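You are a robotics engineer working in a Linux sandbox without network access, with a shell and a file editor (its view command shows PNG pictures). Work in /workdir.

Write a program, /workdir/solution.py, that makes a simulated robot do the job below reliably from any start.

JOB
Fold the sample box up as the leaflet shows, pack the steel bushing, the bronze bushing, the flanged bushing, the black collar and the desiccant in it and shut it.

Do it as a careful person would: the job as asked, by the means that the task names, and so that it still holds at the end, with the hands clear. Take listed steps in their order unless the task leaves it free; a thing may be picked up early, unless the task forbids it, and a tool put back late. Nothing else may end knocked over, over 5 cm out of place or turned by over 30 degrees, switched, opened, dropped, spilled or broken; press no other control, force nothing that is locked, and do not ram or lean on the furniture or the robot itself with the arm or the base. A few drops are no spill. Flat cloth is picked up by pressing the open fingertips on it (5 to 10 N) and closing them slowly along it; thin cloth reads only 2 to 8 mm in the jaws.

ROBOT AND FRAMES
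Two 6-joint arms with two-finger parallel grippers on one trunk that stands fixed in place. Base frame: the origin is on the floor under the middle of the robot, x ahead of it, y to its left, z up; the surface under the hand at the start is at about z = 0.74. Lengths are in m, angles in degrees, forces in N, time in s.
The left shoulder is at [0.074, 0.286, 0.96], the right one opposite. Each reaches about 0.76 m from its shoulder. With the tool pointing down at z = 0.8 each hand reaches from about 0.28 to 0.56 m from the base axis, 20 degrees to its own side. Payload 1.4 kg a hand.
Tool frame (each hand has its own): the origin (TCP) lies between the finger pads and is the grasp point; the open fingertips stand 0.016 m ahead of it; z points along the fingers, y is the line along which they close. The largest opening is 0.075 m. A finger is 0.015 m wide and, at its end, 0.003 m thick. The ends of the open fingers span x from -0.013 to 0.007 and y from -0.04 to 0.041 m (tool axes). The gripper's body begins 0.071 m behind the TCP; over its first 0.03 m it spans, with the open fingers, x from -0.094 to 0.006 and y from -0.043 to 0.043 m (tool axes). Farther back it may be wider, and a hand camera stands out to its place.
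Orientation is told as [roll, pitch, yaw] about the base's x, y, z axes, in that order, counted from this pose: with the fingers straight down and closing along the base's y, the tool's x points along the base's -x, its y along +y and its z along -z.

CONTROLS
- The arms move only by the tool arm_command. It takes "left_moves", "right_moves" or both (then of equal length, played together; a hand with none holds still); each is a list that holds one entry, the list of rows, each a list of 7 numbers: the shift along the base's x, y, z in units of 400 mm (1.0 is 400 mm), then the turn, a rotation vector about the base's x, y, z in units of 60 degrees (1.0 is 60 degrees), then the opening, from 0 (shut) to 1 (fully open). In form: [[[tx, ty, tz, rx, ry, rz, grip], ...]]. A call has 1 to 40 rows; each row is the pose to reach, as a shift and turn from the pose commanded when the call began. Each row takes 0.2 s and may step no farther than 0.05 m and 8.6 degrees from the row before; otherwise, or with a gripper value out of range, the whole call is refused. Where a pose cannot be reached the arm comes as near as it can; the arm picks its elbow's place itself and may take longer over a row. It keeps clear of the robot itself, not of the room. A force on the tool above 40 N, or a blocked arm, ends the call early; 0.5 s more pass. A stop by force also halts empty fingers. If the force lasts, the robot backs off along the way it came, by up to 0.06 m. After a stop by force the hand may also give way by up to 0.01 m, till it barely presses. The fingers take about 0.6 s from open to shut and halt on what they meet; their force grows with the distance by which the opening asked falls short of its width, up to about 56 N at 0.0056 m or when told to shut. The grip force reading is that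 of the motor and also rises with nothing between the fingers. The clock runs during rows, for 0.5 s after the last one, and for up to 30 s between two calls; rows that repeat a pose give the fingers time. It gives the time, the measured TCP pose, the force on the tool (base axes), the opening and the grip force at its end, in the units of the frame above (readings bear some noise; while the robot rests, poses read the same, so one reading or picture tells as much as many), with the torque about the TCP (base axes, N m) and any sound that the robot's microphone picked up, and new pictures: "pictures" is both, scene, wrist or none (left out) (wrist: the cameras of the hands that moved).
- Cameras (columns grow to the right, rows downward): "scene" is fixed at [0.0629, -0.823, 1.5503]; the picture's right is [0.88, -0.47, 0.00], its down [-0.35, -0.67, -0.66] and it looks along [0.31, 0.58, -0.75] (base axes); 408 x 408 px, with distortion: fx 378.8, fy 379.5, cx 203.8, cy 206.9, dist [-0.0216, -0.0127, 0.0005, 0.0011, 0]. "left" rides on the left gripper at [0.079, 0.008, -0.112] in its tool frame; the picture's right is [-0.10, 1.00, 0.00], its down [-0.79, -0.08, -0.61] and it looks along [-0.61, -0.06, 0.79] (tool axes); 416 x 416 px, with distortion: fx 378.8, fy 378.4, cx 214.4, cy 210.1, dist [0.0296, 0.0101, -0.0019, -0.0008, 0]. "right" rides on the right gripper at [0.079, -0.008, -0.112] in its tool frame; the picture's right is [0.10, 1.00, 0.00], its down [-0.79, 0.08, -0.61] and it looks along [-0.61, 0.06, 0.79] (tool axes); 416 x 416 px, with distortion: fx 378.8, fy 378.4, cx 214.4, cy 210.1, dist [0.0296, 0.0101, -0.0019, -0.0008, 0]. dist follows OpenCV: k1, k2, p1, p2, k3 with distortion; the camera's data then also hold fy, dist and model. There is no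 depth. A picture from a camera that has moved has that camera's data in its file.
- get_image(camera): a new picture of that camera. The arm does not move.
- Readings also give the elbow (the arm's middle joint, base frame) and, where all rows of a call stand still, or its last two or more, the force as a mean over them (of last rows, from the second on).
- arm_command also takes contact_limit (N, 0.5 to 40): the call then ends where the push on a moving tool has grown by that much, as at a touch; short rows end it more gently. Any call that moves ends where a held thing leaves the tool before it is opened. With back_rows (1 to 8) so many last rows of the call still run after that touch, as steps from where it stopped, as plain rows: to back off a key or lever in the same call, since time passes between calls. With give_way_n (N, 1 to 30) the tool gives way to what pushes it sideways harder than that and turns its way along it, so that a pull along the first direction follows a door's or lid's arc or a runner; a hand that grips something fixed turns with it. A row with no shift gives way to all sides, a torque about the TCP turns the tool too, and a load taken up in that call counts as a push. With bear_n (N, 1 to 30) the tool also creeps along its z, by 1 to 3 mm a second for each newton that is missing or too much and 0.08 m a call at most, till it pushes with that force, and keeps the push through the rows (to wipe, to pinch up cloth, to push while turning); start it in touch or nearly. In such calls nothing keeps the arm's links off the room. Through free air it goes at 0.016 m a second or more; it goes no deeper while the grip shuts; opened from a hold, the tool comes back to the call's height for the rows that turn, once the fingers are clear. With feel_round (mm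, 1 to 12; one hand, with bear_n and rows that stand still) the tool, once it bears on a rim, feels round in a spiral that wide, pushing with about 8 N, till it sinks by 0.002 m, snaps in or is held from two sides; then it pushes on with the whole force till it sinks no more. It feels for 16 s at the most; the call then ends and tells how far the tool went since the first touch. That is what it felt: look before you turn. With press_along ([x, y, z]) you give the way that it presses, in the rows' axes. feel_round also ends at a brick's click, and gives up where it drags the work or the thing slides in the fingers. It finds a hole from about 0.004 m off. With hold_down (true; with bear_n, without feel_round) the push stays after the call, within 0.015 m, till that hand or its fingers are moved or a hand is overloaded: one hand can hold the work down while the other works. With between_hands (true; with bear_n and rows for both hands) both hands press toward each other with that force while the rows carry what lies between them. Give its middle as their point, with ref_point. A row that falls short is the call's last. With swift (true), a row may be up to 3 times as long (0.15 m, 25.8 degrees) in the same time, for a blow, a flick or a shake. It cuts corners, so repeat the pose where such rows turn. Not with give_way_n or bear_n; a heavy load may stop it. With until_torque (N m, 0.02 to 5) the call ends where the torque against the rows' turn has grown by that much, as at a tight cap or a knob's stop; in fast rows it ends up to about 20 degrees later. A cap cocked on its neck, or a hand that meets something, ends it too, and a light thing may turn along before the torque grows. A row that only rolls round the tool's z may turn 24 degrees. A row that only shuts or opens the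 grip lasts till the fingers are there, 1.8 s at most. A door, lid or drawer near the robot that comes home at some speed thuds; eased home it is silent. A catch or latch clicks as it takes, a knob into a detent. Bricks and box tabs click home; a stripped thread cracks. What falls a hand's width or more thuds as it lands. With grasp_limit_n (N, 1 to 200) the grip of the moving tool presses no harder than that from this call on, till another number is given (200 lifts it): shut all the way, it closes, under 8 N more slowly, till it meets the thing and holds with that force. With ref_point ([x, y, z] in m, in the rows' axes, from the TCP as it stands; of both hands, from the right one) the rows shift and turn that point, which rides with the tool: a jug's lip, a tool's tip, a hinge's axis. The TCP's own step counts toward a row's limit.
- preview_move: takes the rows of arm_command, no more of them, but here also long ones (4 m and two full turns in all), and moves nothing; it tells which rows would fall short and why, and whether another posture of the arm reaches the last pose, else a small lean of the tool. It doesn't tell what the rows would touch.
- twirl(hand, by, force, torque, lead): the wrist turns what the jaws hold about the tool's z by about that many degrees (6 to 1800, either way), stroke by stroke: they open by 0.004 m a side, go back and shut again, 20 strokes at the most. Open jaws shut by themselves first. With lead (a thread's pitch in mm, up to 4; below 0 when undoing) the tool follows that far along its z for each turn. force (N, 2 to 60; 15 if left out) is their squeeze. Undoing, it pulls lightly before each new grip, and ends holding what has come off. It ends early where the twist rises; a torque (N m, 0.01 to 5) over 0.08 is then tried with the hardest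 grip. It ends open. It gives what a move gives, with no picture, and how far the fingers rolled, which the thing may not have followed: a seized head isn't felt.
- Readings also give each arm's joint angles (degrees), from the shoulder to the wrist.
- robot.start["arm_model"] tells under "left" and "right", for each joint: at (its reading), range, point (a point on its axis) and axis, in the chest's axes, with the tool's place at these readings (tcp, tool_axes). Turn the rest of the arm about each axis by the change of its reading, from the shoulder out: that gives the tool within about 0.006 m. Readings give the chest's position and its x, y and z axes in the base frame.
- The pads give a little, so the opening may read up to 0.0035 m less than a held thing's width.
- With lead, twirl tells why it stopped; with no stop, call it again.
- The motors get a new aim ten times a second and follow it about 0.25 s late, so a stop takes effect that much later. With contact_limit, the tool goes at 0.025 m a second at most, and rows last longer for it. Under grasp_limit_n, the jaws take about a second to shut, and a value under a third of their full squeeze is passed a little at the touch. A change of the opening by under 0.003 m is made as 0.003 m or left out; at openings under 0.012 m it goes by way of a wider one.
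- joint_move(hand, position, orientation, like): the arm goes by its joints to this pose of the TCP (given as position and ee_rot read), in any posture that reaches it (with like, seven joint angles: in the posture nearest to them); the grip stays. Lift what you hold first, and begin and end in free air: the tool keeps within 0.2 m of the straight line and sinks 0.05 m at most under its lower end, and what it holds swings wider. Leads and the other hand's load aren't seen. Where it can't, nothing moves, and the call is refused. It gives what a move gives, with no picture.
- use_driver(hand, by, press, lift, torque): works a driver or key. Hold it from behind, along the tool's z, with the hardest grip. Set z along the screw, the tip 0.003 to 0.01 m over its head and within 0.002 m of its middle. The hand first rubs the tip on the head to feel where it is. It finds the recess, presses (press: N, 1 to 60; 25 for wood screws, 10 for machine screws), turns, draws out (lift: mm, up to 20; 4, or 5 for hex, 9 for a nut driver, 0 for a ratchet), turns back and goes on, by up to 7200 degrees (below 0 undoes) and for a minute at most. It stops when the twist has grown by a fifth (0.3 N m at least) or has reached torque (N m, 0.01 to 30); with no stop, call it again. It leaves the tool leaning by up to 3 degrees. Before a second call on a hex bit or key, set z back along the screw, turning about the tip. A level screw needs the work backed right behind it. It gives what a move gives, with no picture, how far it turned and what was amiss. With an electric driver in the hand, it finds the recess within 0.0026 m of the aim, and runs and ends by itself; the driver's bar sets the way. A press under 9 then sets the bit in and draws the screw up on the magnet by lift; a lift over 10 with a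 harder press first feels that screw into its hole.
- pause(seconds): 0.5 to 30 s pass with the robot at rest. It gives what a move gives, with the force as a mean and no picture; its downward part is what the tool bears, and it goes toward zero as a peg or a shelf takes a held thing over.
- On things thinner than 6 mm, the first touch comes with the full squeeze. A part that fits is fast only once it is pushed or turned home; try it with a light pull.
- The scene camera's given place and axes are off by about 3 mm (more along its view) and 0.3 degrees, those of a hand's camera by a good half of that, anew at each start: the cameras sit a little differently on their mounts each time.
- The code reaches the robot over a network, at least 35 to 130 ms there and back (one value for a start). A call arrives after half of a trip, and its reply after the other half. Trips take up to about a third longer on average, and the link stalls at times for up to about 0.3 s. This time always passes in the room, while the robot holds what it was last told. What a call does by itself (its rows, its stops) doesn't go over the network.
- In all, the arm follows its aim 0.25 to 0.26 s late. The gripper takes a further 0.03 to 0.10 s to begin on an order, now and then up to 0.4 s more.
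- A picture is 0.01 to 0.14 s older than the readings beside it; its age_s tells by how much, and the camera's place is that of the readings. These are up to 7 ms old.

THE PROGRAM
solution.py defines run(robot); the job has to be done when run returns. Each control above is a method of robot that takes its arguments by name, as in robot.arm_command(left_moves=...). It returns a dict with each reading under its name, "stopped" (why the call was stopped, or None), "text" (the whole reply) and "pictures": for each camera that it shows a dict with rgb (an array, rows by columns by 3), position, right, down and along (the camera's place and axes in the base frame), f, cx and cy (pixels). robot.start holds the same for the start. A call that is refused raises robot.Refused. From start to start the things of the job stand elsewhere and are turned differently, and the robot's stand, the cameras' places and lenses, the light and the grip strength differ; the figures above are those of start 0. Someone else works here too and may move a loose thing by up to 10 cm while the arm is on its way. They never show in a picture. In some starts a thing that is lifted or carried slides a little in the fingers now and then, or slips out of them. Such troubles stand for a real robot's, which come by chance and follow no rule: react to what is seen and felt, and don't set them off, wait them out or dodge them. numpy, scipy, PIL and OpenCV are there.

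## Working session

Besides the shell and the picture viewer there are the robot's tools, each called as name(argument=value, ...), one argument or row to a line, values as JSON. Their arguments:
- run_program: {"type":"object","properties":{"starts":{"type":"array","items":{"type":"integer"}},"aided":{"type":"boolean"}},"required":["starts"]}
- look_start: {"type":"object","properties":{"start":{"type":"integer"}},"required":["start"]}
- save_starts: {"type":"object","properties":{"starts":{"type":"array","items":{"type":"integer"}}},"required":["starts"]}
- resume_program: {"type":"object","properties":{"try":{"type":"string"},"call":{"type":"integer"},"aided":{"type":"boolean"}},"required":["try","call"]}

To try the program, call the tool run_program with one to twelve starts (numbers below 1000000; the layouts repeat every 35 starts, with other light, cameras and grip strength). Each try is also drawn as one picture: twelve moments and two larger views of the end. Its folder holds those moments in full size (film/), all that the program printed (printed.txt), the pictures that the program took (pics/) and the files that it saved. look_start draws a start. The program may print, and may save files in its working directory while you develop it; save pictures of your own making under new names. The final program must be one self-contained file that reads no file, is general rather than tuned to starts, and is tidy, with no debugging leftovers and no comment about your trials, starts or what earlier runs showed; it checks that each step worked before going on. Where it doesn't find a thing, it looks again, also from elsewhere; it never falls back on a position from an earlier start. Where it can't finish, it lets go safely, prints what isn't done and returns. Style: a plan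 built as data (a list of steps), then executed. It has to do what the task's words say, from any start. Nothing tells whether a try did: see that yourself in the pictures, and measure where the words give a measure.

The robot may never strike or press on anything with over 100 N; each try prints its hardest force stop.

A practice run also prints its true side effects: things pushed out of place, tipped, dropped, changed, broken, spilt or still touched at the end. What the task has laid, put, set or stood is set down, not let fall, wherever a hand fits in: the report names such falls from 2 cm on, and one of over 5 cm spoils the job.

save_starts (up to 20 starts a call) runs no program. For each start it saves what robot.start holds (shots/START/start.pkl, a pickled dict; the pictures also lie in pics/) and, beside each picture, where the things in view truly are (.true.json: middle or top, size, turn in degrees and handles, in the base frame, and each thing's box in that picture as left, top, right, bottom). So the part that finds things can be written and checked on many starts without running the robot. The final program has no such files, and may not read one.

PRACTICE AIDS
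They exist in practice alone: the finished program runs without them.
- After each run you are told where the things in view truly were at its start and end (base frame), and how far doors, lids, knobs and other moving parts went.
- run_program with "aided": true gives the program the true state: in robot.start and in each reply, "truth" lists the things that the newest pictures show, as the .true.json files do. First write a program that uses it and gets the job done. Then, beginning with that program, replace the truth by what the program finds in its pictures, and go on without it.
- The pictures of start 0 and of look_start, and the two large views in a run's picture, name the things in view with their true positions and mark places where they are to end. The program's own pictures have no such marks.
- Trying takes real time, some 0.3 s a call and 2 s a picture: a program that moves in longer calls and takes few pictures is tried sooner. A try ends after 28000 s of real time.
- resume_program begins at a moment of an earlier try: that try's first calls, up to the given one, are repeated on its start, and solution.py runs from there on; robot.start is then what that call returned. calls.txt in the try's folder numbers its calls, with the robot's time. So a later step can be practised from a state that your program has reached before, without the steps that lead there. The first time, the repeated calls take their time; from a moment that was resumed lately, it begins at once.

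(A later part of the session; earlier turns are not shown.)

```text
start 362: the program ran to its end; ended at 2714 s after 1055 calls; force stops 1, the hardest at 40 N; side effects: none; picture: runs/131_start362/film.png
truly, at the start (base frame, m): sample box middle [0.437, -0.013, 0.741], turned -173.0 degrees; steel bushing middle [0.454, 0.34, 0.75], turned 82.0 degrees; sample box inside top [0.437, -0.015, 0.743], turned -173.0 degrees; bronze bushing middle [0.31, 0.275, 0.75], turned -114.0 degrees; flanged bushing middle [0.342, 0.196, 0.75], turned -112.0 degrees; black collar middle [0.442, 0.202, 0.748], turned -111.0 degrees; desiccant middle [0.541, 0.214, 0.75], turned 11.0 degrees; sample box right side middle [0.318, -0.028, 0.741], turned to 0.0 degrees (shut 90.0, open 0.0); sample box right back ear middle [0.331, -0.132, 0.741], turned to 0.0 degrees (shut 90.0, open 0.0); sample box right front ear middle [0.305, 0.079, 0.741], turned to -0.0 degrees (shut 90.0, open 0.0); sample box back wall middle [0.45, -0.118, 0.741], turned to -0.0 degrees (shut 90.0, open 0.0); sample box front wall middle [0.424, 0.091, 0.741], turned to -0.0 degrees (shut 90.0, open 0.0); sample box right lid wing middle [0.353, -0.233, 0.741], turned to 0.0 degrees (shut 90.0, open 0.0); sample box wall top middle [0.421, 0.118, 0.741], turned to -0.0 degrees (shut 90.0, open 0.0); sample box inner wall middle [0.417, 0.144, 0.741], turned to 0.0 degrees (shut 90.0, open 0.0); sample box lid middle [0.462, -0.217, 0.741], turned to 0.0 degrees (shut 90.0, open 0.0)
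truly, at the end (base frame, m): sample box middle [0.414, -0.23, 0.741], turned 177.0 degrees; steel bushing middle [0.416, -0.205, 0.753], turned -16.0 degrees; flanged bushing middle [0.434, -0.262, 0.753], turned 172.0 degrees; desiccant middle [0.366, -0.201, 0.753], turned -72.0 degrees; sample box right back ear middle [0.34, -0.305, 0.765], turned to 89.5 degrees (shut 90.0, open 0.0); sample box back wall middle [0.41, -0.312, 0.765], turned to 89.3 degrees (shut 90.0, open 0.0); sample box right lid wing middle [0.321, -0.229, 0.767], turned to 87.7 degrees (shut 90.0, open 0.0); sample box right side middle [0.317, -0.225, 0.765], turned to 89.5 degrees (shut 90.0, open 0.0); sample box lid middle [0.413, -0.236, 0.785], turned to 93.2 degrees (shut 90.0, open 0.0); sample box wall top middle [0.418, -0.152, 0.789], turned to 89.4 degrees (shut 90.0, open 0.0); sample box left side middle [0.51, -0.235, 0.765], turned to 89.5 degrees (shut 90.0, open 0.0); sample box front wall middle [0.418, -0.148, 0.765], turned to 89.4 degrees (shut 90.0, open 0.0)
truly, parts that move: sample box right side turns from 90 (shut) to 0 (open) degrees: 0 at the start, 0 to 143.8 on the way, 89.5 at the end; sample box right back ear turns from 90 (shut) to 0 (open) degrees: 0 at the start, -21.7 to 138.5 on the way, 89.5 at the end; sample box right front ear turns from 90 (shut) to 0 (open) degrees: -0 at the start, -21.7 to 139.8 on the way, 89.6 at the end; sample box back wall turns from 90 (shut) to 0 (open) degrees: -0 at the start, -0.2 to 90.6 on the way, 89.3 at the end; sample box front wall turns from 90 (shut) to 0 (open) degrees: -0 at the start, -1 to 90.6 on the way, 89.4 at the end; sample box right lid wing turns from 90 (shut) to 0 (open) degrees: 0 at the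 start, 0 to 146.9 on the way, 87.7 at the end; sample box wall top turns from 90 (shut) to 0 (open) degrees: -0 at the start, -0.1 to 91.1 on the way, 89.4 at the end; sample box inner wall turns from 90 (shut) to 0 (open) degrees: 0 at the start, -0.1 to 123.4 on the way, 89.7 at the end
t2713 cpu66 |414 -230 -2.9 0| fr=89 top=89 in=90 bk=89 lid=93 fl=87 ns=90 nfe=90 nbe=90 nw=88 fs=90 ffe=90 fbe=90 fw=88

start 359: the program ran to its end; ended at 2350 s after 894 calls; force stops 1, the hardest at 40 N; side effects: none; picture: runs/131_start359/film.png
truly, at the start (base frame, m): sample box middle [0.409, -0.196, 0.741], turned 169.0 degrees; steel bushing middle [0.327, 0.036, 0.75], turned 91.0 degrees; sample box inside top [0.409, -0.197, 0.743], turned 169.0 degrees; bronze bushing middle [0.4, 0.209, 0.75], turned -38.0 degrees; flanged bushing middle [0.299, 0.121, 0.75], turned -20.0 degrees; black collar middle [0.428, 0.039, 0.748], turned 64.0 degrees; desiccant middle [0.539, 0.016, 0.75], turned 130.0 degrees; sample box right side middle [0.291, -0.172, 0.741], turned to 0.0 degrees (shut 90.0, open 0.0); sample box right front ear middle [0.313, -0.067, 0.741], turned to -0.0 degrees (shut 90.0, open 0.0); sample box right back ear middle [0.271, -0.274, 0.741], turned to 0.0 degrees (shut 90.0, open 0.0); sample box front wall middle [0.43, -0.093, 0.741], turned to -0.0 degrees (shut 90.0, open 0.0); sample box inner wall middle [0.441, -0.04, 0.741], turned to 0.0 degrees (shut 90.0, open 0.0); sample box wall top middle [0.435, -0.066, 0.741], turned to -0.0 degrees (shut 90.0, open 0.0); sample box back wall middle [0.388, -0.299, 0.741], turned to -0.0 degrees (shut 90.0, open 0.0); sample box left side middle [0.527, -0.22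, 0.741], turned to 0.0 degrees (shut 90.0, open 0.0); sample box lid middle [0.368, -0.397, 0.741], turned to 0.0 degrees (shut 90.0, open 0.0)
truly, at the end (base frame, m): sample box middle [0.396, -0.233, 0.741], turned 178.0 degrees; steel bushing middle [0.398, -0.208, 0.753], turned 37.0 degrees; bronze bushing middle [0.448, -0.207, 0.753], turned -114.0 degrees; flanged bushing middle [0.421, -0.264, 0.753], turned -33.0 degrees; desiccant middle [0.345, -0.204, 0.753], turned 69.0 degrees; sample box right back ear middle [0.323, -0.308, 0.765], turned to 89.5 degrees (shut 90.0, open 0.0); sample box back wall middle [0.393, -0.315, 0.765], turned to 88.9 degrees (shut 90.0, open 0.0); sample box right lid wing middle [0.303, -0.233, 0.767], turned to 87.8 degrees (shut 90.0, open 0.0); sample box lid middle [0.396, -0.238, 0.785], turned to 93.5 degrees (shut 90.0, open 0.0); sample box right side middle [0.3, -0.229, 0.765], turned to 89.8 degrees (shut 90.0, open 0.0); sample box left back ear middle [0.463, -0.314, 0.765], turned to 89.5 degrees (shut 90.0, open 0.0); sample box left lid wing middle [0.489, -0.24, 0.767], turned to 87.8 degrees (shut 90.0, open 0.0); sample box left side middle [0.493, -0.236, 0.765], turned to 89.8 degrees (shut 90.0, open 0.0); sample box wall top middle [0.399, -0.154, 0.788], turned to 94.8 degrees (shut 90.0, open 0.0); sample box front wall middle [0.399, -0.151, 0.765], turned to 89.4 degrees (shut 90.0, open 0.0)
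truly, parts that move: sample box right side turns from 90 (shut) to 0 (open) degrees: 0 at the start, 0 to 143.6 on the way, 89.8 at the end; sample box right front ear turns from 90 (shut) to 0 (open) degrees: -0 at the start, -8.9 to 139.7 on the way, 89.6 at the end; sample box right back ear turns from 90 (shut) to 0 (open) degrees: 0 at the start, -21.3 to 138.8 on the way, 89.5 at the end; sample box front wall turns from 90 (shut) to 0 (open) degrees: -0 at the start, -0.2 to 90.7 on the way, 89.4 at the end; sample box inner wall turns from 90 (shut) to 0 (open) degrees: 0 at the start, -0.9 to 109.6 on the way, 84.3 at the end; sample box wall top turns from 90 (shut) to 0 (open) degrees: -0 at the start, -0 to 112 on the way, 94.8 at the end; sample box back wall turns from 90 (shut) to 0 (open) degrees: -0 at the start, -0.2 to 90.3 on the way, 88.9 at the end; sample box left side turns from 90 (shut) to 0 (open) degrees: 0 at the start, 0 to 146.4 on the way, 89.8 at the end
t2350 cpu55 |396 -233 -2.1 0| fr=89 top=95 in=84 bk=89 lid=94 fl=86 ns=90 nfe=90 nbe=90 nw=88 fs=90 ffe=90 fbe=90 fw=88

start 364: the program ran to its end; ended at 2669 s after 1028 calls; force stops 0; side effects: none; picture: runs/131_start364/film.png
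truly, at the start (base frame, m): sample box middle [0.529, -0.173, 0.741], turned 165.0 degrees; steel bushing middle [0.435, 0.231, 0.75], turned 9.0 degrees; sample box inside top [0.529, -0.175, 0.743], turned 165.0 degrees; bronze bushing middle [0.37, 0.121, 0.75], turned -174.0 degrees; flanged bushing middle [0.387, -0.01, 0.75], turned -161.0 degrees; black collar middle [0.529, 0.065, 0.748], turned -67.0 degrees; desiccant middle [0.596, 0.159, 0.75], turned 77.0 degrees; sample box right side middle [0.413, -0.142, 0.741], turned to 0.0 degrees (shut 90.0, open 0.0); sample box right front ear middle [0.442, -0.038, 0.741], turned to -0.0 degrees (shut 90.0, open 0.0); sample box right back ear middle [0.386, -0.243, 0.741], turned to 0.0 degrees (shut 90.0, open 0.0); sample box inner wall middle [0.571, -0.02, 0.741], turned to 0.0 degrees (shut 90.0, open 0.0); sample box right lid wing middle [0.368, -0.345, 0.741], turned to 0.0 degrees (shut 90.0, open 0.0); sample box wall top middle [0.564, -0.046, 0.741], turned to -0.0 degrees (shut 90.0, open 0.0); sample box front wall middle [0.557, -0.072, 0.741], turned to -0.0 degrees (shut 90.0, open 0.0); sample box back wall middle [0.501, -0.275, 0.741], turned to -0.0 degrees (shut 90.0, open 0.0)
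truly, at the end (base frame, m): sample box middle [0.398, -0.233, 0.741], turned 180.0 degrees; steel bushing middle [0.396, -0.209, 0.753], turned 62.0 degrees; bronze bushing middle [0.446, -0.208, 0.753], turned 147.0 degrees; flanged bushing middle [0.421, -0.263, 0.753], turned 137.0 degrees; desiccant middle [0.347, -0.205, 0.753], turned 2.0 degrees; sample box right back ear middle [0.328, -0.312, 0.765], turned to 89.6 degrees (shut 90.0, open 0.0); sample box back wall middle [0.398, -0.315, 0.765], turned to 90.0 degrees (shut 90.0, open 0.0); sample box right lid wing middle [0.305, -0.236, 0.767], turned to 87.8 degrees (shut 90.0, open 0.0); sample box right side middle [0.301, -0.233, 0.765], turned to 89.8 degrees (shut 90.0, open 0.0); sample box lid middle [0.398, -0.238, 0.785], turned to 92.5 degrees (shut 90.0, open 0.0); sample box left back ear middle [0.468, -0.312, 0.765], turned to 89.6 degrees (shut 90.0, open 0.0); sample box left lid wing middle [0.491, -0.236, 0.767], turned to 87.8 degrees (shut 90.0, open 0.0); sample box wall top middle [0.398, -0.155, 0.788], turned to 94.8 degrees (shut 90.0, open 0.0); sample box left side middle [0.495, -0.234, 0.765], turned to 89.8 degrees (shut 90.0, open 0.0); sample box inner wall middle [0.398, -0.159, 0.765], turned to 84.3 degrees (shut 90.0, open 0.0); sample box front wall middle [0.398, -0.152, 0.765], turned to 89.4 degrees (shut 90.0, open 0.0)
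truly, parts that move: sample box right side turns from 90 (shut) to 0 (open) degrees: 0 at the start, 0 to 141.9 on the way, 89.8 at the end; sample box right front ear turns from 90 (shut) to 0 (open) degrees: -0 at the start, -16.5 to 139.7 on the way, 89.6 at the end; sample box right back ear turns from 90 (shut) to 0 (open) degrees: 0 at the start, -16.5 to 139.2 on the way, 89.6 at the end; sample box inner wall turns from 90 (shut) to 0 (open) degrees: 0 at the start, -0.8 to 109.8 on the way, 84.3 at the end; sample box right lid wing turns from 90 (shut) to 0 (open) degrees: 0 at the start, 0 to 145.6 on the way, 87.8 at the end; sample box wall top turns from 90 (shut) to 0 (open) degrees: -0 at the start, -0.1 to 102.1 on the way, 94.8 at the end; sample box front wall turns from 90 (shut) to 0 (open) degrees: -0 at the start, -0.3 to 90.6 on the way, 89.4 at the end; sample box back wall turns from 90 (shut) to 0 (open) degrees: -0 at the start, -0.7 to 90.4 on the way, 90 at the end
t2669 cpu65 |398 -233 -0.2 0| fr=89 top=95 in=84 bk=90 lid=92 fl=88 ns=90 nfe=90 nbe=90 nw=88 fs=90 ffe=90 fbe=90 fw=88
```

```bash
cd /workdir && cat mk.sh && sh mk.sh && python -m py_compile solution.py && wc solution.py && cp solution.py old/final_132.py && grep -n -i -E "debug|trial|start [0-9]|run [0-9]|open\(|pickle|truth|imwrite|\.save|print\(" solution.py
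```

```text
# sh mk.sh            -> final program;  sh mk.sh dev LAST TRIES [folder step] -> with logging
cat p0_head.py p1_arm.py p2_box.py p3_see.py p4_job.py p5_fold.py p6_shut.py p7_pack.py > solution.py
if [ "$1" = dev ]; then cat dev.py >> solution.py; echo "LAST,TRIES=${2:-99},${3:-3}" >> solution.py
 if [ -n "$4" ]; then d=$(ls -d /workdir/runs/$4); echo "RESUME=('$d',$5)" >> solution.py; echo $d; grep -h "^ *[0-9][0-9]* $5 [a-z].*call" $d/log.txt; else echo "RESUME=None" >> solution.py; fi; fi
 1876 12394 97182 solution.py
1875:            print(f'Stopped: {trouble}. Not done: ' + '; '.join(entry[0] for entry in PLAN[number:]) + '.')
```

```bash
cd /workdir && sed -n 1,420p solution.py
```

```text
"""Folds the sample box from its flat blank, packs the five parts and shuts the lid."""
import contextlib
import copy
import functools
import re
from collections import namedtuple

import cv2
import numpy as np
from scipy.optimize import linear_sum_assignment
from scipy.spatial.transform import Rotation as Rot

X, Y, Z = np.eye(3)
MM = 0.001
TABLE = 0.74
DOWN = np.diag([-1., 1, -1])
TIP = np.array([0, 0, 0.016])
OPEN = 75.
NONE = np.zeros(3)


class Trouble(Exception):
    """A step cannot go on."""


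class Stopped(Trouble):
    """The robot ended a move early, on the way to the way point with this number."""

    def __init__(self, why, way_point):
        super().__init__(why)
        self.way_point = way_point


def cos(deg): return np.cos(np.radians(deg))
def sin(deg): return np.sin(np.radians(deg))
def unit(v): return np.asarray(v, float) / np.linalg.norm(v)
def angle_of(x, y): return np.degrees(np.arctan2(y, x))
def rotvec(R): return Rot.from_matrix(R).as_rotvec()
def from_rpy(rpy): return Rot.from_euler('xyz', rpy, degrees=True).as_matrix() @ DOWN
def to_rpy(R): return Rot.from_matrix(R @ DOWN).as_euler('xyz', degrees=True)


def about(a, rad):
    """Rotation about the unit axis a."""
    K = np.array([[0, -a[2], a[1]], [a[2], 0, -a[0]], [-a[1], a[0], 0]])
    return np.eye(3) + np.sin(rad) * K + (1 - np.cos(rad)) * K @ K


def turn(axis, deg): return about(unit(axis), np.radians(deg))
def facing(heading, tilt): return turn(Z, heading) @ turn(Y, -tilt) @ DOWN
def above(w, mm, **more): return dict(w, p=w['p'] + mm * MM * Z, **more)
def drawn_back(w, mm, **more): return dict(w, p=w['p'] - mm * MM * w['R'][:, 2], **more)


# ---------------------------------------------------------------- arms

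LAG = np.radians([0.3, 1.25, 0.7, 0.9, 0.7, 0.7])      # friction keeps a joint this far behind its aim
PLAY = np.radians([0.15, 0.04, 0.04, 0.07, 0.1, 0.06])  # backlash between motor and link
HOME = np.radians([0, 32, 70, 78, 90, 0])              # in this posture the TCP is about where it is read, whatever the offsets
STIFF = np.array([80, 80, 80, 10, 10, 10.])            # N m per radian
STRAIGHT = np.radians(17)                              # the elbow's reading with the arm stretched out
MAX_LEAD = 0.09                                        # m; an aim much farther ahead counts as a blocked arm
HULL = MM * np.array([(x, y, z) for x in (-94, 6) for y in (-43, 43) for z in (-87, -117)]
                     + [(x, y, z) for x, z in ((62, -138), (98, -113), (112, -133), (75, -160)) for y in (-25, 25)])


class Arm:
    """Kinematics of one arm. Poses are those of the point between the fingertips."""
    JOINTS = [0, 1, 3, 4, 5, 6]

    def __init__(self, start, hand):
        model, chest = start['arm_model'][hand], np.array(start['chest position'])
        pick = lambda key: np.array(model[key])[self.JOINTS]
        self.hand = hand
        self.zero, self.range = np.radians(pick('at')), np.radians(pick('range'))
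        self.range[2, 0] = STRAIGHT
        self.points = pick('point') + chest
        self.axes = np.array([unit(a) for a in pick('axis')])
        self.tcp = np.array(model['tcp']) + chest
        self.tool = Rot.from_matrix(np.array(model['tool_axes']).T).as_matrix()
        self.home, _, points, axes = self.chain(HOME)
        self.levers = np.cross(axes, self.home - points)
        self.calibrate(np.zeros(6), NONE)
        self.q, self.side = self.zero.copy(), np.zeros(6)
        self.read(start)
        self.grip = self.width
        self.forget(self.q)

    def calibrate(self, offset, stray):
        self.offset, self.shift = offset.copy(), stray + self.home - self.chain(HOME + offset)[0]

    def forget(self, aim):
        self.aim, self.goal, self.push, self.push_at, self.moment = aim.copy(), None, np.zeros(3), 0., np.zeros(3)

    def chain(self, q):
        """TCP, tool axes, and each joint's point and axis."""
        R, t, points, axes = np.eye(3), np.zeros(3), [], []
        for p, a, d in zip(self.points, self.axes, q - self.zero):
            points.append(R @ p + t)
            axes.append(R @ a)
            Q = about(a, d)
            t, R = t + R @ (p - Q @ p), R @ Q
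        return R @ self.tcp + t, R @ self.tool, np.array(points), np.array(axes)

    def solve(self, tcp, R, q):
        """Joint angles near q for a TCP pose, and what is left of the error."""
        for _ in range(40):
            p, Q, points, axes = self.chain(q)
            e = np.r_[tcp - p, 0.2 * rotvec(R @ Q.T)]
            if np.linalg.norm(e) < 1e-5:
                break
            J = np.vstack([np.cross(axes, p - points).T, 0.2 * axes.T])
            d = np.linalg.solve(J.T @ J + 1e-5 * np.eye(6), J.T @ e)
            q = np.clip(q + d * min(1, 0.4 / np.abs(d).max()), *self.range.T)
        return q, np.linalg.norm(e)

    def spine(self, q):
        """Points along the arm's links and its hand."""
        tcp, _, points, _ = self.chain(q)
        knots = [*points[[0, 2, 3, 5]], tcp]
        return np.vstack([np.linspace(a, b, 8) for a, b in zip(knots, knots[1:])])

    def true_chain(self, q):
        tcp, R, points, axes = self.chain(q)
        return tcp + self.shift, R, points + self.shift, axes

    def true_solve(self, p, R, q):
        return self.solve(p - R @ TIP - self.shift, R, q)

    def read(self, reply):
        get = lambda key: reply[f'{self.hand}_{key}']
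        self.readings = np.array(get('joint angles'))
        q = self.solve(np.array(get('position')), from_rpy(get('ee_rot')), np.radians(self.readings[self.JOINTS]))[0]
        self.side = np.clip(self.side + (q - self.q) / np.radians(0.3), -1, 1)
        self.q, self.width, self.force = q, get('grip_width') / MM, np.array(get('contact_force'))

    def bias(self, q):
        """True minus read joint angles: the offsets and the wrist's sag under its own weight."""
        p, R, P, A = self.chain(q)
        moment = np.cross(6.9 * (p + R @ [-0.04, 0, -0.10] - P[3]) + 3.9 * (P[5] - P[3]) + 2.2 * (P[4] - P[3]), -Z)
        return self.offset + np.radians(0.6) * (A[3] @ moment) * np.eye(6)[3]

    def true_q(self):
        return self.q + self.bias(self.q) - PLAY * self.side

    def pose(self):
        p, R = self.true_chain(self.true_q())[:2]
        return p + R @ TIP, R

    def bearing(self, p):
        return angle_of(*(p[:2] - self.points[0][:2]))

    def seed(self, p):
        """An elbow-up posture facing p."""
        return np.radians([self.bearing(p) * self.axes[0][2], 50, 70, 60, 90, 0])

    def posture(self, w):
        return self.true_solve(w['p'], w['R'], self.seed(w['p']))[0]

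    def reach(self, poses):
        """How many of the poses the arm can pass through, clear of its limits, its mount and the table."""
        q = self.seed(poses[0]['p'])
        for n, w in enumerate(poses):
            q, miss = self.true_solve(w['p'], w['R'], q)
            read = q - self.offset
            margin = np.minimum(read - self.range[:, 0], self.range[:, 1] - read).min()
            wrist = np.linalg.norm((self.chain(q)[2][3] - self.points[0])[:2])
            low = (w['p'] + HULL @ w['R'].T)[:, 2].min()
            if miss > MM or margin < np.radians(4) or wrist < 0.215 or low < TABLE + 0.008:
                return n
        return len(poses)

    def plan(self, way, step, twist):
        """Joint aims for way points. The aims lead by the friction lag and by the give that yields the push asked for."""
        p, R = self.goal or self.pose()
        grip, push, at, moment = self.grip, self.push, self.push_at, self.moment
        q = self.true_solve(p, R, self.true_q())[0]
        read, side, rows = q - self.bias(q), self.side.copy(), []
        for number, w in enumerate(way):
            p1, R1, grip1 = np.array(w.get('p', p), float), w.get('R', R), w.get('grip', grip)
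            push1, at1, moment1 = np.array(w.get('push', push), float), w.get('at', at), np.array(w.get('moment', moment), float)
            d = rotvec(R1 @ R.T)
            n = int(np.ceil(max(w.get('rows', 1), np.linalg.norm(p1 - p) / step, np.degrees(np.linalg.norm(d)) / twist)))
            for f in np.arange(1, n + 1) / n:
                pk, Rk = p + (p1 - p) * f, Rot.from_rotvec(d * f).as_matrix() @ R
                q, miss = self.true_solve(pk, Rk, q)
                if miss > 2 * MM and not w.get('rough'):
                    raise Trouble(f'the {self.hand} arm does not reach {pk.round(3)}')
                last, read = read, q - self.bias(q)
                side = np.clip(side + (read - last) / np.radians(0.1), -1, 1)
                points, axes = self.true_chain(q)[2:]
                torque = np.cross(axes, pk + Rk[:, 1] * (at + (at1 - at) * f) * MM - points) @ (push + (push1 - push) * f)
                give = (torque + axes @ (moment + (moment1 - moment) * f)) / STIFF
                give /= max(1, np.linalg.norm(give @ np.cross(axes, pk - Rk @ TIP - points)) / MAX_LEAD)
                rows.append((read + (LAG + PLAY) * side + give, grip + (grip1 - grip) * f if w.get('ramp') else grip1, number))
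            p, R, grip, push, at, moment = p1, R1, grip1, push1, at1, moment1
        self.goal, self.push, self.push_at, self.moment, self.wanted = (p, R), push, at, moment, read
        return rows

    def trim(self):
        """An aim that takes out what is left between the wanted and the read joint angles."""
        e, lead = self.wanted + PLAY * self.side - self.q, self.aim - self.q
        nudge = np.where(lead * e > 0, self.aim + e, self.q + e + LAG * np.sign(e))
        return [(np.where(np.abs(e) > np.radians(0.12), nudge, self.q + 0.5 * lead), self.grip, 0)] * 2


class Hand:
    """Moves one arm of the robot through way points: dicts of p, R, grip (mm), push (N), at (mm along the jaws), rows."""

    def __init__(self, job, name):
        self.job, self.robot, self.name = job, job.robot, name
        self.arm, self.adrift = Arm(job.robot.start, name), True

    def send(self, rows, **options):
        arm, fine, q0 = self.arm, [], self.arm.aim
        for q, grip, number in rows:
            q = np.clip(q, arm.range[:, 0] + 0.01, arm.range[:, 1] - 0.01)
            (p0, R0), (p1, R1) = arm.chain(q0)[:2], arm.chain(q)[:2]
            n = int(max(np.linalg.norm(p1 - p0) / 0.045, np.degrees(np.linalg.norm(rotvec(R1 @ R0.T))) / 8)) + 1
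            fine += [(q0 + (q - q0) * k / n, grip, number) for k in range(1, n + 1)]
            q0 = q
        for i in range(0, len(fine), 40):
            p0, R0 = arm.chain(arm.aim)[:2]
            moves = []
            for q, grip, _ in fine[i:i + 40]:
                p, R = arm.chain(q)[:2]
                moves.append([*((p - p0) / 0.4).tolist(), *(np.degrees(rotvec(R @ R0.T)) / 60).tolist(),
                              float(np.clip(grip / OPEN, 0, 1))])
            arm.aim, arm.grip = q, grip
            reply = self.job.take(self.robot.arm_command(**{self.name + '_moves': [moves]}, **options))
            cut = reply['stopped'] or next((reply[k] for k in reply if 'reach' in k), None)
            if cut:
                arm.forget(arm.q)
                self.adrift = True
                if reply['stopped']:
                    for other in self.job.hands.values():
                        other.resume()
                row = re.search(r'row (\d+)', str(cut))
                last = min(i + int(row[1]) if row else i + 1, len(fine)) - 1
                if 'would meet' in str(cut):
                    self.send(fine[max(0, last - 4):max(0, last - 1)][::-1])
                raise Stopped(cut, fine[last][2])

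    def resume(self):
        """A stop makes both hands let off; one that was bearing on something takes that up again."""
        arm = self.arm
        arm.aim, self.adrift = arm.q.copy(), True
        if arm.push.any():
            self.move(dict(rows=3))

    def move(self, *way, settle=0, within=0, step=0.03, twist=6, **options):
        """Goes through the way points, then trims the pose up to settle times while it is not within so many mm."""
        rows = self.arm.plan(way, step, twist)
        self.send(rows + rows[-1:] * (3 if settle else 0), **options)
        for _ in range(settle):
            if np.linalg.norm(self.arm.pose()[0] - self.arm.goal[0]) > within * MM:
                self.send(self.arm.trim())

    def persist(self, *way, **options):
        """A move at the card that goes on where the card slides off the fingers, and after a single jolt."""
        arm, full, jolts = self.arm, [], 0
        state = dict(self.here(), grip=arm.grip, push=arm.push, at=arm.push_at, moment=arm.moment)
        for w in way:
            state.update({key: w[key] for key in state if key in w})
            full.append({**w, **state})
        for _ in range(5):
            try:
                return self.move(*full, **options)
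            except Stopped as stop:
                jolts += 'held thing' not in str(stop)
                if jolts > 1:
                    raise
                full = full[stop.way_point:]

    def bear(self, w, force, at=0):
        """Touches down gently at the way point, then presses down with that force."""
        self.persist(dict(w, rows=3), dict(push=-4 * Z, at=at, rows=4), dict(push=-force * Z, rows=3))

    def anchor(self):
        """Makes the commanded pose known again, by a small absolute move."""
        arm = self.arm
        p, R = arm.chain(arm.q)[:2]
        p = p + 5 * MM * Z
        with contextlib.suppress(self.robot.Refused):
            self.job.take(self.robot.joint_move(hand=self.name, position=p.tolist(), orientation=to_rpy(R).tolist(),
                                                like=arm.readings.tolist()))
            arm.forget(arm.solve(p, R, arm.q)[0])
            self.adrift = False

    def here(self):
        return dict(zip('pR', self.arm.goal or self.arm.pose()))

    def travel(self, w, height=60, settle=0):
        """Goes to a way point by the joints, at least so high (mm) and as much higher as it takes to pass over everything."""
        arm, start, grip = self.arm, self.here(), w.get('grip', self.arm.grip)
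        q0, q1, path = arm.true_q(), arm.posture(w), []
        for f in np.linspace(0, 1, int(np.abs(q1 - q0).max() / 0.08) + 2)[1:-1]:
            p, R = arm.true_chain(q0 + (q1 - q0) * f)[:2]
            path.append(dict(p=p + R @ TIP, R=R, grip=grip, rough=True))
        path = [dict(start, push=NONE, moment=NONE, rough=True), *path, dict(p=w['p'], R=w['R'], grip=grip, rough=True)]
        for level in TABLE + np.arange(height, 280, 15) * MM:
            way = [above(v, max(0, level - v['p'][2]) / MM) for v in path]
            if all(self.job.room(v, max(grip, arm.width)) > 11 for v in way[1:-1]):
                break
        if self.adrift:
            self.move(way[0])
            self.anchor()
        self.move(*way, w, step=0.04, twist=7.5, settle=settle)

    def choose(self, options, poses):
        """The first of the options with which the most of its poses are in reach, and how many these are."""
        best = -1, None
        for option in options:
            way = poses(option)
            n = self.arm.reach(way)
            if n > best[0]:
                best = n, option
            if n == len(way):
                break
        return best[::-1]

    def jaws(self, width, force=None):
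        """Opens or shuts the fingers where the hand stands, till they rest."""
        options = dict(grasp_limit_n=force) if force else {}
        for _ in range(4):
            before = self.arm.width
            try:
                self.send([(self.arm.aim, width, 0)], **options)
            except Stopped as stop:
                if 'short by' not in str(stop):
                    raise
            if abs(self.arm.width - before) < 1.5 or abs(self.arm.width - width) < 3.5:
                break

    def pinch(self, force, low, high, what):
        self.jaws(0, force)
        if not low < self.arm.width < high:
            raise Trouble(f'the {self.name} hand has missed the {what}')

    def wait(self, seconds):
        self.job.take(self.robot.pause(seconds=seconds))


# ---------------------------------------------------------------- the box and the parts

CARD = 3.


def whole(half):
    return half + [(-x, y) for x, y in half[::-1]]


# name: parent, a point of the hinge, the way out from it, outline; in mm on the flat blank, +y toward the front wall
PANELS = {
    'base': (None, None, None, whole([(96.5, -81.6), (96.5, 81.6)])),
    'front': ('base', (0, 81.6), (0, 1), whole([(96.5, 81.6), (96.5, 128.6)])),
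    'top': ('front', (0, 128.6), (0, 1), whole([(94, 128.6), (94, 135.4)])),
    'inner': ('top', (0, 135.4), (0, 1),
              whole([(94, 135.4), (91.5, 181.5), (71, 181.5), (68, 185), (38, 185), (35, 181.5)])),
    'back': ('base', (0, -81.6), (0, -1), whole([(96.5, -128.8), (96.5, -81.6)])),
    'lid': ('back', (0, -128.8), (0, -1), whole([(91.9, -281.5), (91.9, -128.8)])),
    'flap': ('lid', (0, -281.5), (0, -1), whole([(75, -320), (88, -281.5)])),
}
for _side, _s in (('near', -1), ('far', 1)):
    for _name, _parent, _hinge, _out, _outline in (
            ('side', 'base', (96.5, 0), (1, 0), [(96.5, -78.2), (143.8, -78.2), (143.8, 78.2), (96.5, 78.2)]),
            ('front ear', _side + ' side', (120.5, 78.2), (0, 1), [(99, 78.2), (142, 78.2), (142, 118), (131, 136.5), (99, 136.5)]),
            ('back ear', _side + ' side', (120.5, -78.2), (0, -1), [(99, -131.5), (131, -131.5), (142, -114), (142, -78.2), (99, -78.2)]),
            ('wing', 'lid', (91.9, -219), (1, 0), [(91.9, -275), (130, -259), (130, -179), (122, -161), (110, -146), (91.9, -134)])):
        PANELS[f'{_side} {_name}'] = (_parent, (_s * _hinge[0], _hinge[1]), (_s * _out[0], _out[1]),
                                      [(_s * x, y) for x, y in _outline[::_s]])
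HINGES = [name for name in PANELS if name != 'base']
SLABS = {name: MM * np.array([(x, y, z) for x, y in panel[3] if y < 182 for z in (0, CARD)]) for name, panel in PANELS.items()}

# in mm: waist is the width in the jaws, slot the place in the box, and each rim has a radius, a height and a weight
Part = namedtuple('Part', 'diameter waist height colour slot rims')
PARTS = {
    'steel bushing': Part(44, 44, 20, 'grey', (0, 27), [(21.5, 20, 0.7), (14.8, 20, 0.5), (18, 20, -0.4)]),
    'bronze bushing': Part(38, 38, 21, 'orange', (52, 27), [(18.5, 20, 0.5), (14, 20, 0.5)]),
    'flanged bushing': Part(48, 36, 21, 'grey', (27, -30), [(18, 20, 0.6), (14.5, 20, 0.25), (23.7, 4, 0.3), (21.5, 20, -0.4)]),
    'black collar': Part(47, 47, 17, 'black', (-27, -30), [(23.5, 17, 0.6), (14.8, 17, 0.5)]),
    'desiccant': Part(38, 37, 20, 'green', (-52, 27), [(18.7, 20, 1)]),
}


class Box:
    """Where the box lies and how far each hinge is folded (degrees)."""

    def __init__(self):
        self.origin, self.yaw = np.array([0, 0, TABLE]), 0.
        self.angle = dict.fromkeys(HINGES, 0.)

    @property
    def R(self):
        return turn(Z, self.yaw)

    def at(self, *p):
        """A point given in mm in the box's axes."""
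        return self.origin + self.R @ np.ravel(p) * MM

    def frames(self, **angles):
        """For each panel, the turn and shift that take points of the flat blank (m) to the room."""
        out = {'base': (self.R, self.origin)}
        for name in HINGES:
            parent, hinge, way, _ = PANELS[name]
            R, t = out[parent]
            h = np.array([*hinge, CARD / 2]) * MM
            Q = turn(np.cross([*way, 0], Z), angles.get(name.replace(' ', '_'), self.angle[name]))
            out[name] = (R @ Q, t + R @ (h - Q @ h))
        return out

    def local(self, p):
        """A point of the room in mm in the box's axes."""
        return (p - self.origin) @ self.R / MM

    def on(self, name, x, y, z=CARD / 2, **angles):
        """A point of the flat blank (mm) as it rides on its panel, and that panel's axes."""
        R, t = self.frames(**angles)[name]
        return R @ np.array([x, y, z]) * MM + t, R
```

run_program(
  starts=[144,145,146,147,148,149,150,152,153,154,155,157],
)

```text
start 144: the program ran to its end; ended at 2644 s after 992 calls; force stops 0; side effects: none; picture: runs/132_start144/film.png
truly, at the start (base frame, m): sample box middle [0.405, -0.231, 0.741], turned -151.0 degrees; steel bushing middle [0.456, 0.292, 0.75], turned 147.0 degrees; sample box inside top [0.406, -0.232, 0.743], turned -151.0 degrees; bronze bushing middle [0.408, 0.17, 0.75], turned 95.0 degrees; flanged bushing middle [0.617, -0.09, 0.75], turned -158.0 degrees; black collar middle [0.461, 0.009, 0.748], turned -116.0 degrees; desiccant middle [0.686, 0.061, 0.75], turned 168.0 degrees; sample box right front ear middle [0.248, -0.194, 0.741], turned to -0.0 degrees (shut 90.0, open 0.0); sample box front wall middle [0.354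, -0.138, 0.741], turned to -0.0 degrees (shut 90.0, open 0.0); sample box wall top middle [0.341, -0.115, 0.741], turned to -0.0 degrees (shut 90.0, open 0.0); sample box inner wall middle [0.329, -0.092, 0.741], turned to 0.0 degrees (shut 90.0, open 0.0); sample box right side middle [0.3, -0.288, 0.741], turned to 0.0 degrees (shut 90.0, open 0.0); sample box left front ear middle [0.458, -0.079, 0.741], turned to -0.0 degrees (shut 90.0, open 0.0); sample box right back ear middle [0.35, -0.38, 0.741], turned to 0.0 degrees (shut 90.0, open 0.0); sample box left side middle [0.51, -0.173, 0.741], turned to 0.0 degrees (shut 90.0, open 0.0); sample box back wall middle [0.456, -0.323, 0.741], turned to -0.0 degrees (shut 90.0, open 0.0)
truly, at the end (base frame, m): sample box middle [0.383, -0.229, 0.741], turned 177.0 degrees; desiccant middle [0.328, -0.199, 0.753], turned 97.0 degrees; sample box right back ear middle [0.309, -0.303, 0.765], turned to 89.5 degrees (shut 90.0, open 0.0); sample box back wall middle [0.379, -0.311, 0.765], turned to 88.3 degrees (shut 90.0, open 0.0); sample box lid middle [0.383, -0.235, 0.785], turned to 94.2 degrees (shut 90.0, open 0.0); sample box left back ear middle [0.449, -0.311, 0.765], turned to 89.5 degrees (shut 90.0, open 0.0); sample box right lid wing middle [0.29, -0.228, 0.767], turned to 87.8 degrees (shut 90.0, open 0.0); sample box right side middle [0.286, -0.224, 0.765], turned to 89.8 degrees (shut 90.0, open 0.0); sample box left lid wing middle [0.475, -0.237, 0.767], turned to 87.8 degrees (shut 90.0, open 0.0); sample box left side middle [0.479, -0.234, 0.765], turned to 89.8 degrees (shut 90.0, open 0.0); sample box wall top middle [0.387, -0.15, 0.788], turned to 94.8 degrees (shut 90.0, open 0.0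); sample box lid flap middle [0.387, -0.158, 0.763], turned to 85.6 degrees (shut 90.0, open 0.0); sample box inner wall middle [0.387, -0.154, 0.765], turned to 84.3 degrees (shut 90.0, open 0.0); sample box front wall middle [0.387, -0.147, 0.765], turned to 89.4 degrees (shut 90.0, open 0.0)
truly, parts that move: sample box right front ear turns from 90 (shut) to 0 (open) degrees: -0 at the start, -19.8 to 138.6 on the way, 89.6 at the end; sample box front wall turns from 90 (shut) to 0 (open) degrees: -0 at the start, -0.2 to 90.7 on the way, 89.4 at the end; sample box wall top turns from 90 (shut) to 0 (open) degrees: -0 at the start, -0.1 to 96.6 on the way, 94.8 at the end; sample box inner wall turns from 90 (shut) to 0 (open) degrees: 0 at the start, -0.1 to 109.6 on the way, 84.3 at the end; sample box right side turns from 90 (shut) to 0 (open) degrees: 0 at the start, 0 to 143.1 on the way, 89.8 at the end; sample box left front ear turns from 90 (shut) to 0 (open) degrees: -0 at the start, -10.2 to 139 on the way, 89.6 at the end; sample box right back ear turns from 90 (shut) to 0 (open) degrees: 0 at the start, -19.8 to 138.8 on the way, 89.5 at the end; sample box left side turns from 90 (shut) to 0 (open) degrees: 0 at the start, 0 to 146 on the way, 89.8 at the end

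start 145: the program ran to its end; ended at 2630 s after 981 calls; force stops 0; side effects: none; picture: runs/132_start145/film.png
truly, at the start (base frame, m): sample box middle [0.459, -0.147, 0.741], turned 161.0 degrees; steel bushing middle [0.447, 0.103, 0.75], turned -140.0 degrees; sample box inside top [0.459, -0.149, 0.743], turned 161.0 degrees; bronze bushing middle [0.622, 0.043, 0.75], turned -58.0 degrees; flanged bushing middle [0.566, 0.134, 0.75], turned 160.0 degrees; black collar middle [0.493, 0.211, 0.748], turned 79.0 degrees; desiccant middle [0.53, 0.047, 0.75], turned 57.0 degrees; sample box right back ear middle [0.312, -0.206, 0.741], turned to 0.0 degrees (shut 90.0, open 0.0); sample box right side middle [0.346, -0.107, 0.741], turned to 0.0 degrees (shut 90.0, open 0.0); sample box back wall middle [0.425, -0.246, 0.741], turned to -0.0 degrees (shut 90.0, open 0.0); sample box right lid wing middle [0.287, -0.307, 0.741], turned to 0.0 degrees (shut 90.0, open 0.0); sample box lid middle [0.392, -0.341, 0.741], turned to -0.0 degrees (shut 90.0, open 0.0); sample box right front ear middle [0.381, -0.006, 0.741], turned to -0.0 degrees (shut 90.0, open 0.0); sample box front wall middle [0.494, -0.048, 0.741], turned to -0.0 degrees (shut 90.0, open 0.0); sample box left back ear middle [0.538, -0.286, 0.741], turned to 0.0 degrees (shut 90.0, open 0.0); sample box wall top middle [0.503, -0.022, 0.741], turned to -0.0 degrees (shut 90.0, open 0.0)
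truly, at the end (base frame, m): sample box middle [0.404, -0.223, 0.741], turned 176.0 degrees; steel bushing middle [0.402, -0.197, 0.753], turned -176.0 degrees; bronze bushing middle [0.456, -0.199, 0.753], turned -126.0 degrees; flanged bushing middle [0.425, -0.252, 0.753], turned 69.0 degrees; desiccant middle [0.356, -0.192, 0.753], turned -9.0 degrees; sample box right back ear middle [0.329, -0.296, 0.765], turned to 89.4 degrees (shut 90.0, open 0.0); sample box back wall middle [0.398, -0.305, 0.765], turned to 88.0 degrees (shut 90.0, open 0.0); sample box right lid wing middle [0.312, -0.22, 0.767], turned to 87.7 degrees (shut 90.0, open 0.0); sample box lid middle [0.404, -0.229, 0.785], turned to 94.4 degrees (shut 90.0, open 0.0); sample box right side middle [0.308, -0.216, 0.765], turned to 89.6 degrees (shut 90.0, open 0.0); sample box left back ear middle [0.469, -0.306, 0.765], turned to 89.4 degrees (shut 90.0, open 0.0); sample box left lid wing middle [0.497, -0.234, 0.767], turned to 87.8 degrees (shut 90.0, open 0.0); sample box left side middle [0.501, -0.23, 0.765], turned to 89.6 degrees (shut 90.0, open 0.0); sample box wall top middle [0.41, -0.144, 0.789], turned to 89.2 degrees (shut 90.0, open 0.0); sample box inner wall middle [0.41, -0.148, 0.766], turned to 89.9 degrees (shut 90.0, open 0.0); sample box front wall middle [0.41, -0.141, 0.765], turned to 89.4 degrees (shut 90.0, open 0.0)
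truly, parts that move: sample box right back ear turns from 90 (shut) to 0 (open) degrees: 0 at the start, -23.6 to 139.1 on the way, 89.4 at the end; sample box right side turns from 90 (shut) to 0 (open) degrees: 0 at the start, 0 to 144.5 on the way, 89.6 at the end; sample box back wall turns from 90 (shut) to 0 (open) degrees: -0 at the start, -0.6 to 90.1 on the way, 88 at the end; sample box right lid wing turns from 90 (shut) to 0 (open) degrees: 0 at the start, 0 to 143.6 on the way, 87.7 at the end; sample box lid turns from 90 (shut) to 0 (open) degrees: -0 at the start, -0.2 to 94.4 on the way, 94.4 at the end; sample box right front ear turns from 90 (shut) to 0 (open) degrees: -0 at the start, -23.6 to 139.1 on the way, 89.6 at the end; sample box front wall turns from 90 (shut) to 0 (open) degrees: -0 at the start, -1.1 to 90.6 on the way, 89.4 at the end; sample box left back ear turns from 90 (shut) to 0 (open) degrees: 0 at the start, -26.2 to 138.2 on the way, 89.4 at the end

start 146: the program ran to its end; ended at 2561 s after 986 calls; force stops 3, the hardest at 40 N; side effects: none; picture: runs/132_start146/film.png
truly, at the start (base frame, m): sample box middle [0.402, -0.214, 0.741], turned -159.0 degrees; steel bushing middle [0.522, 0.094, 0.75], turned -5.0 degrees; sample box inside top [0.403, -0.216, 0.743], turned -159.0 degrees; bronze bushing middle [0.579, 0.191, 0.75], turned -66.0 degrees; flanged bushing middle [0.457, 0.203, 0.75], turned 62.0 degrees; black collar middle [0.41, 0.043, 0.748], turned -161.0 degrees; desiccant middle [0.265, 0.078, 0.75], turned -136.0 degrees; sample box front wall middle [0.365, -0.115, 0.741], turned to -0.0 degrees (shut 90.0, open 0.0); sample box wall top middle [0.356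, -0.09, 0.741], turned to -0.0 degrees (shut 90.0, open 0.0); sample box inner wall middle [0.347, -0.066, 0.741], turned to 0.0 degrees (shut 90.0, open 0.0); sample box right front ear middle [0.252, -0.156, 0.741], turned to -0.0 degrees (shut 90.0, open 0.0); sample box right side middle [0.29, -0.256, 0.741], turned to 0.0 degrees (shut 90.0, open 0.0); sample box left front ear middle [0.477, -0.071, 0.741], turned to -0.0 degrees (shut 90.0, open 0.0); sample box left side middle [0.515, -0.172, 0.741], turned to 0.0 degrees (shut 90.0, open 0.0); sample box back wall middle [0.439, -0.313, 0.741], turned to -0.0 degrees (shut 90.0, open 0.0); sample box right back ear middle [0.327, -0.354, 0.741], turned to 0.0 degrees (shut 90.0, open 0.0)
truly, at the end (base frame, m): sample box middle [0.398, -0.227, 0.741], turned 177.0 degrees; steel bushing middle [0.398, -0.203, 0.753], turned -144.0 degrees; bronze bushing middle [0.448, -0.205, 0.753], turned -131.0 degrees; flanged bushing middle [0.42, -0.256, 0.753], turned -31.0 degrees; black collar middle [0.364, -0.253, 0.751], turned 85.0 degrees; sample box right back ear middle [0.323, -0.302, 0.765], turned to 89.4 degrees (shut 90.0, open 0.0); sample box back wall middle [0.393, -0.31, 0.765], turned to 87.5 degrees (shut 90.0, open 0.0); sample box right lid wing middle [0.305, -0.227, 0.767], turned to 87.8 degrees (shut 90.0, open 0.0); sample box lid middle [0.397, -0.235, 0.785], turned to 95.0 degrees (shut 90.0, open 0.0); sample box right side middle [0.301, -0.222, 0.765], turned to 89.8 degrees (shut 90.0, open 0.0); sample box left side middle [0.494, -0.233, 0.765], turned to 89.8 degrees (shut 90.0, open 0.0); sample box wall top middle [0.402, -0.149, 0.788], turned to 94.9 degrees (shut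 90.0, open 0.0); sample box inner wall middle [0.402, -0.153, 0.765], turned to 84.2 degrees (shut 90.0, open 0.0); sample box front wall middle [0.403, -0.146, 0.765], turned to 89.4 degrees (shut 90.0, open 0.0)
truly, parts that move: sample box front wall turns from 90 (shut) to 0 (open) degrees: -0 at the start, -0.4 to 90.6 on the way, 89.4 at the end; sample box wall top turns from 90 (shut) to 0 (open) degrees: -0 at the start, -0.1 to 125.8 on the way, 94.9 at the end; sample box inner wall turns from 90 (shut) to 0 (open) degrees: 0 at the start, -0.8 to 109.8 on the way, 84.2 at the end; sample box right front ear turns from 90 (shut) to 0 (open) degrees: -0 at the start, -26.2 to 139.9 on the way, 89.6 at the end; sample box right side turns from 90 (shut) to 0 (open) degrees: 0 at the start, 0 to 145.4 on the way, 89.8 at the end; sample box left front ear turns from 90 (shut) to 0 (open) degrees: -0 at the start, -25.8 to 138.6 on the way, 89.6 at the end; sample box left side turns from 90 (shut) to 0 (open) degrees: 0 at the start, 0 to 146.9 on the way, 89.8 at the end; sample box back wall turns from 90 (shut) to 0 (open) degrees: -0 at the start, -0.9 to 90.2 on the way, 87.5 at the end

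start 147: the program ran to its end; ended at 2732 s after 1022 calls; force stops 0; side effects: none; picture: runs/132_start147/film.png
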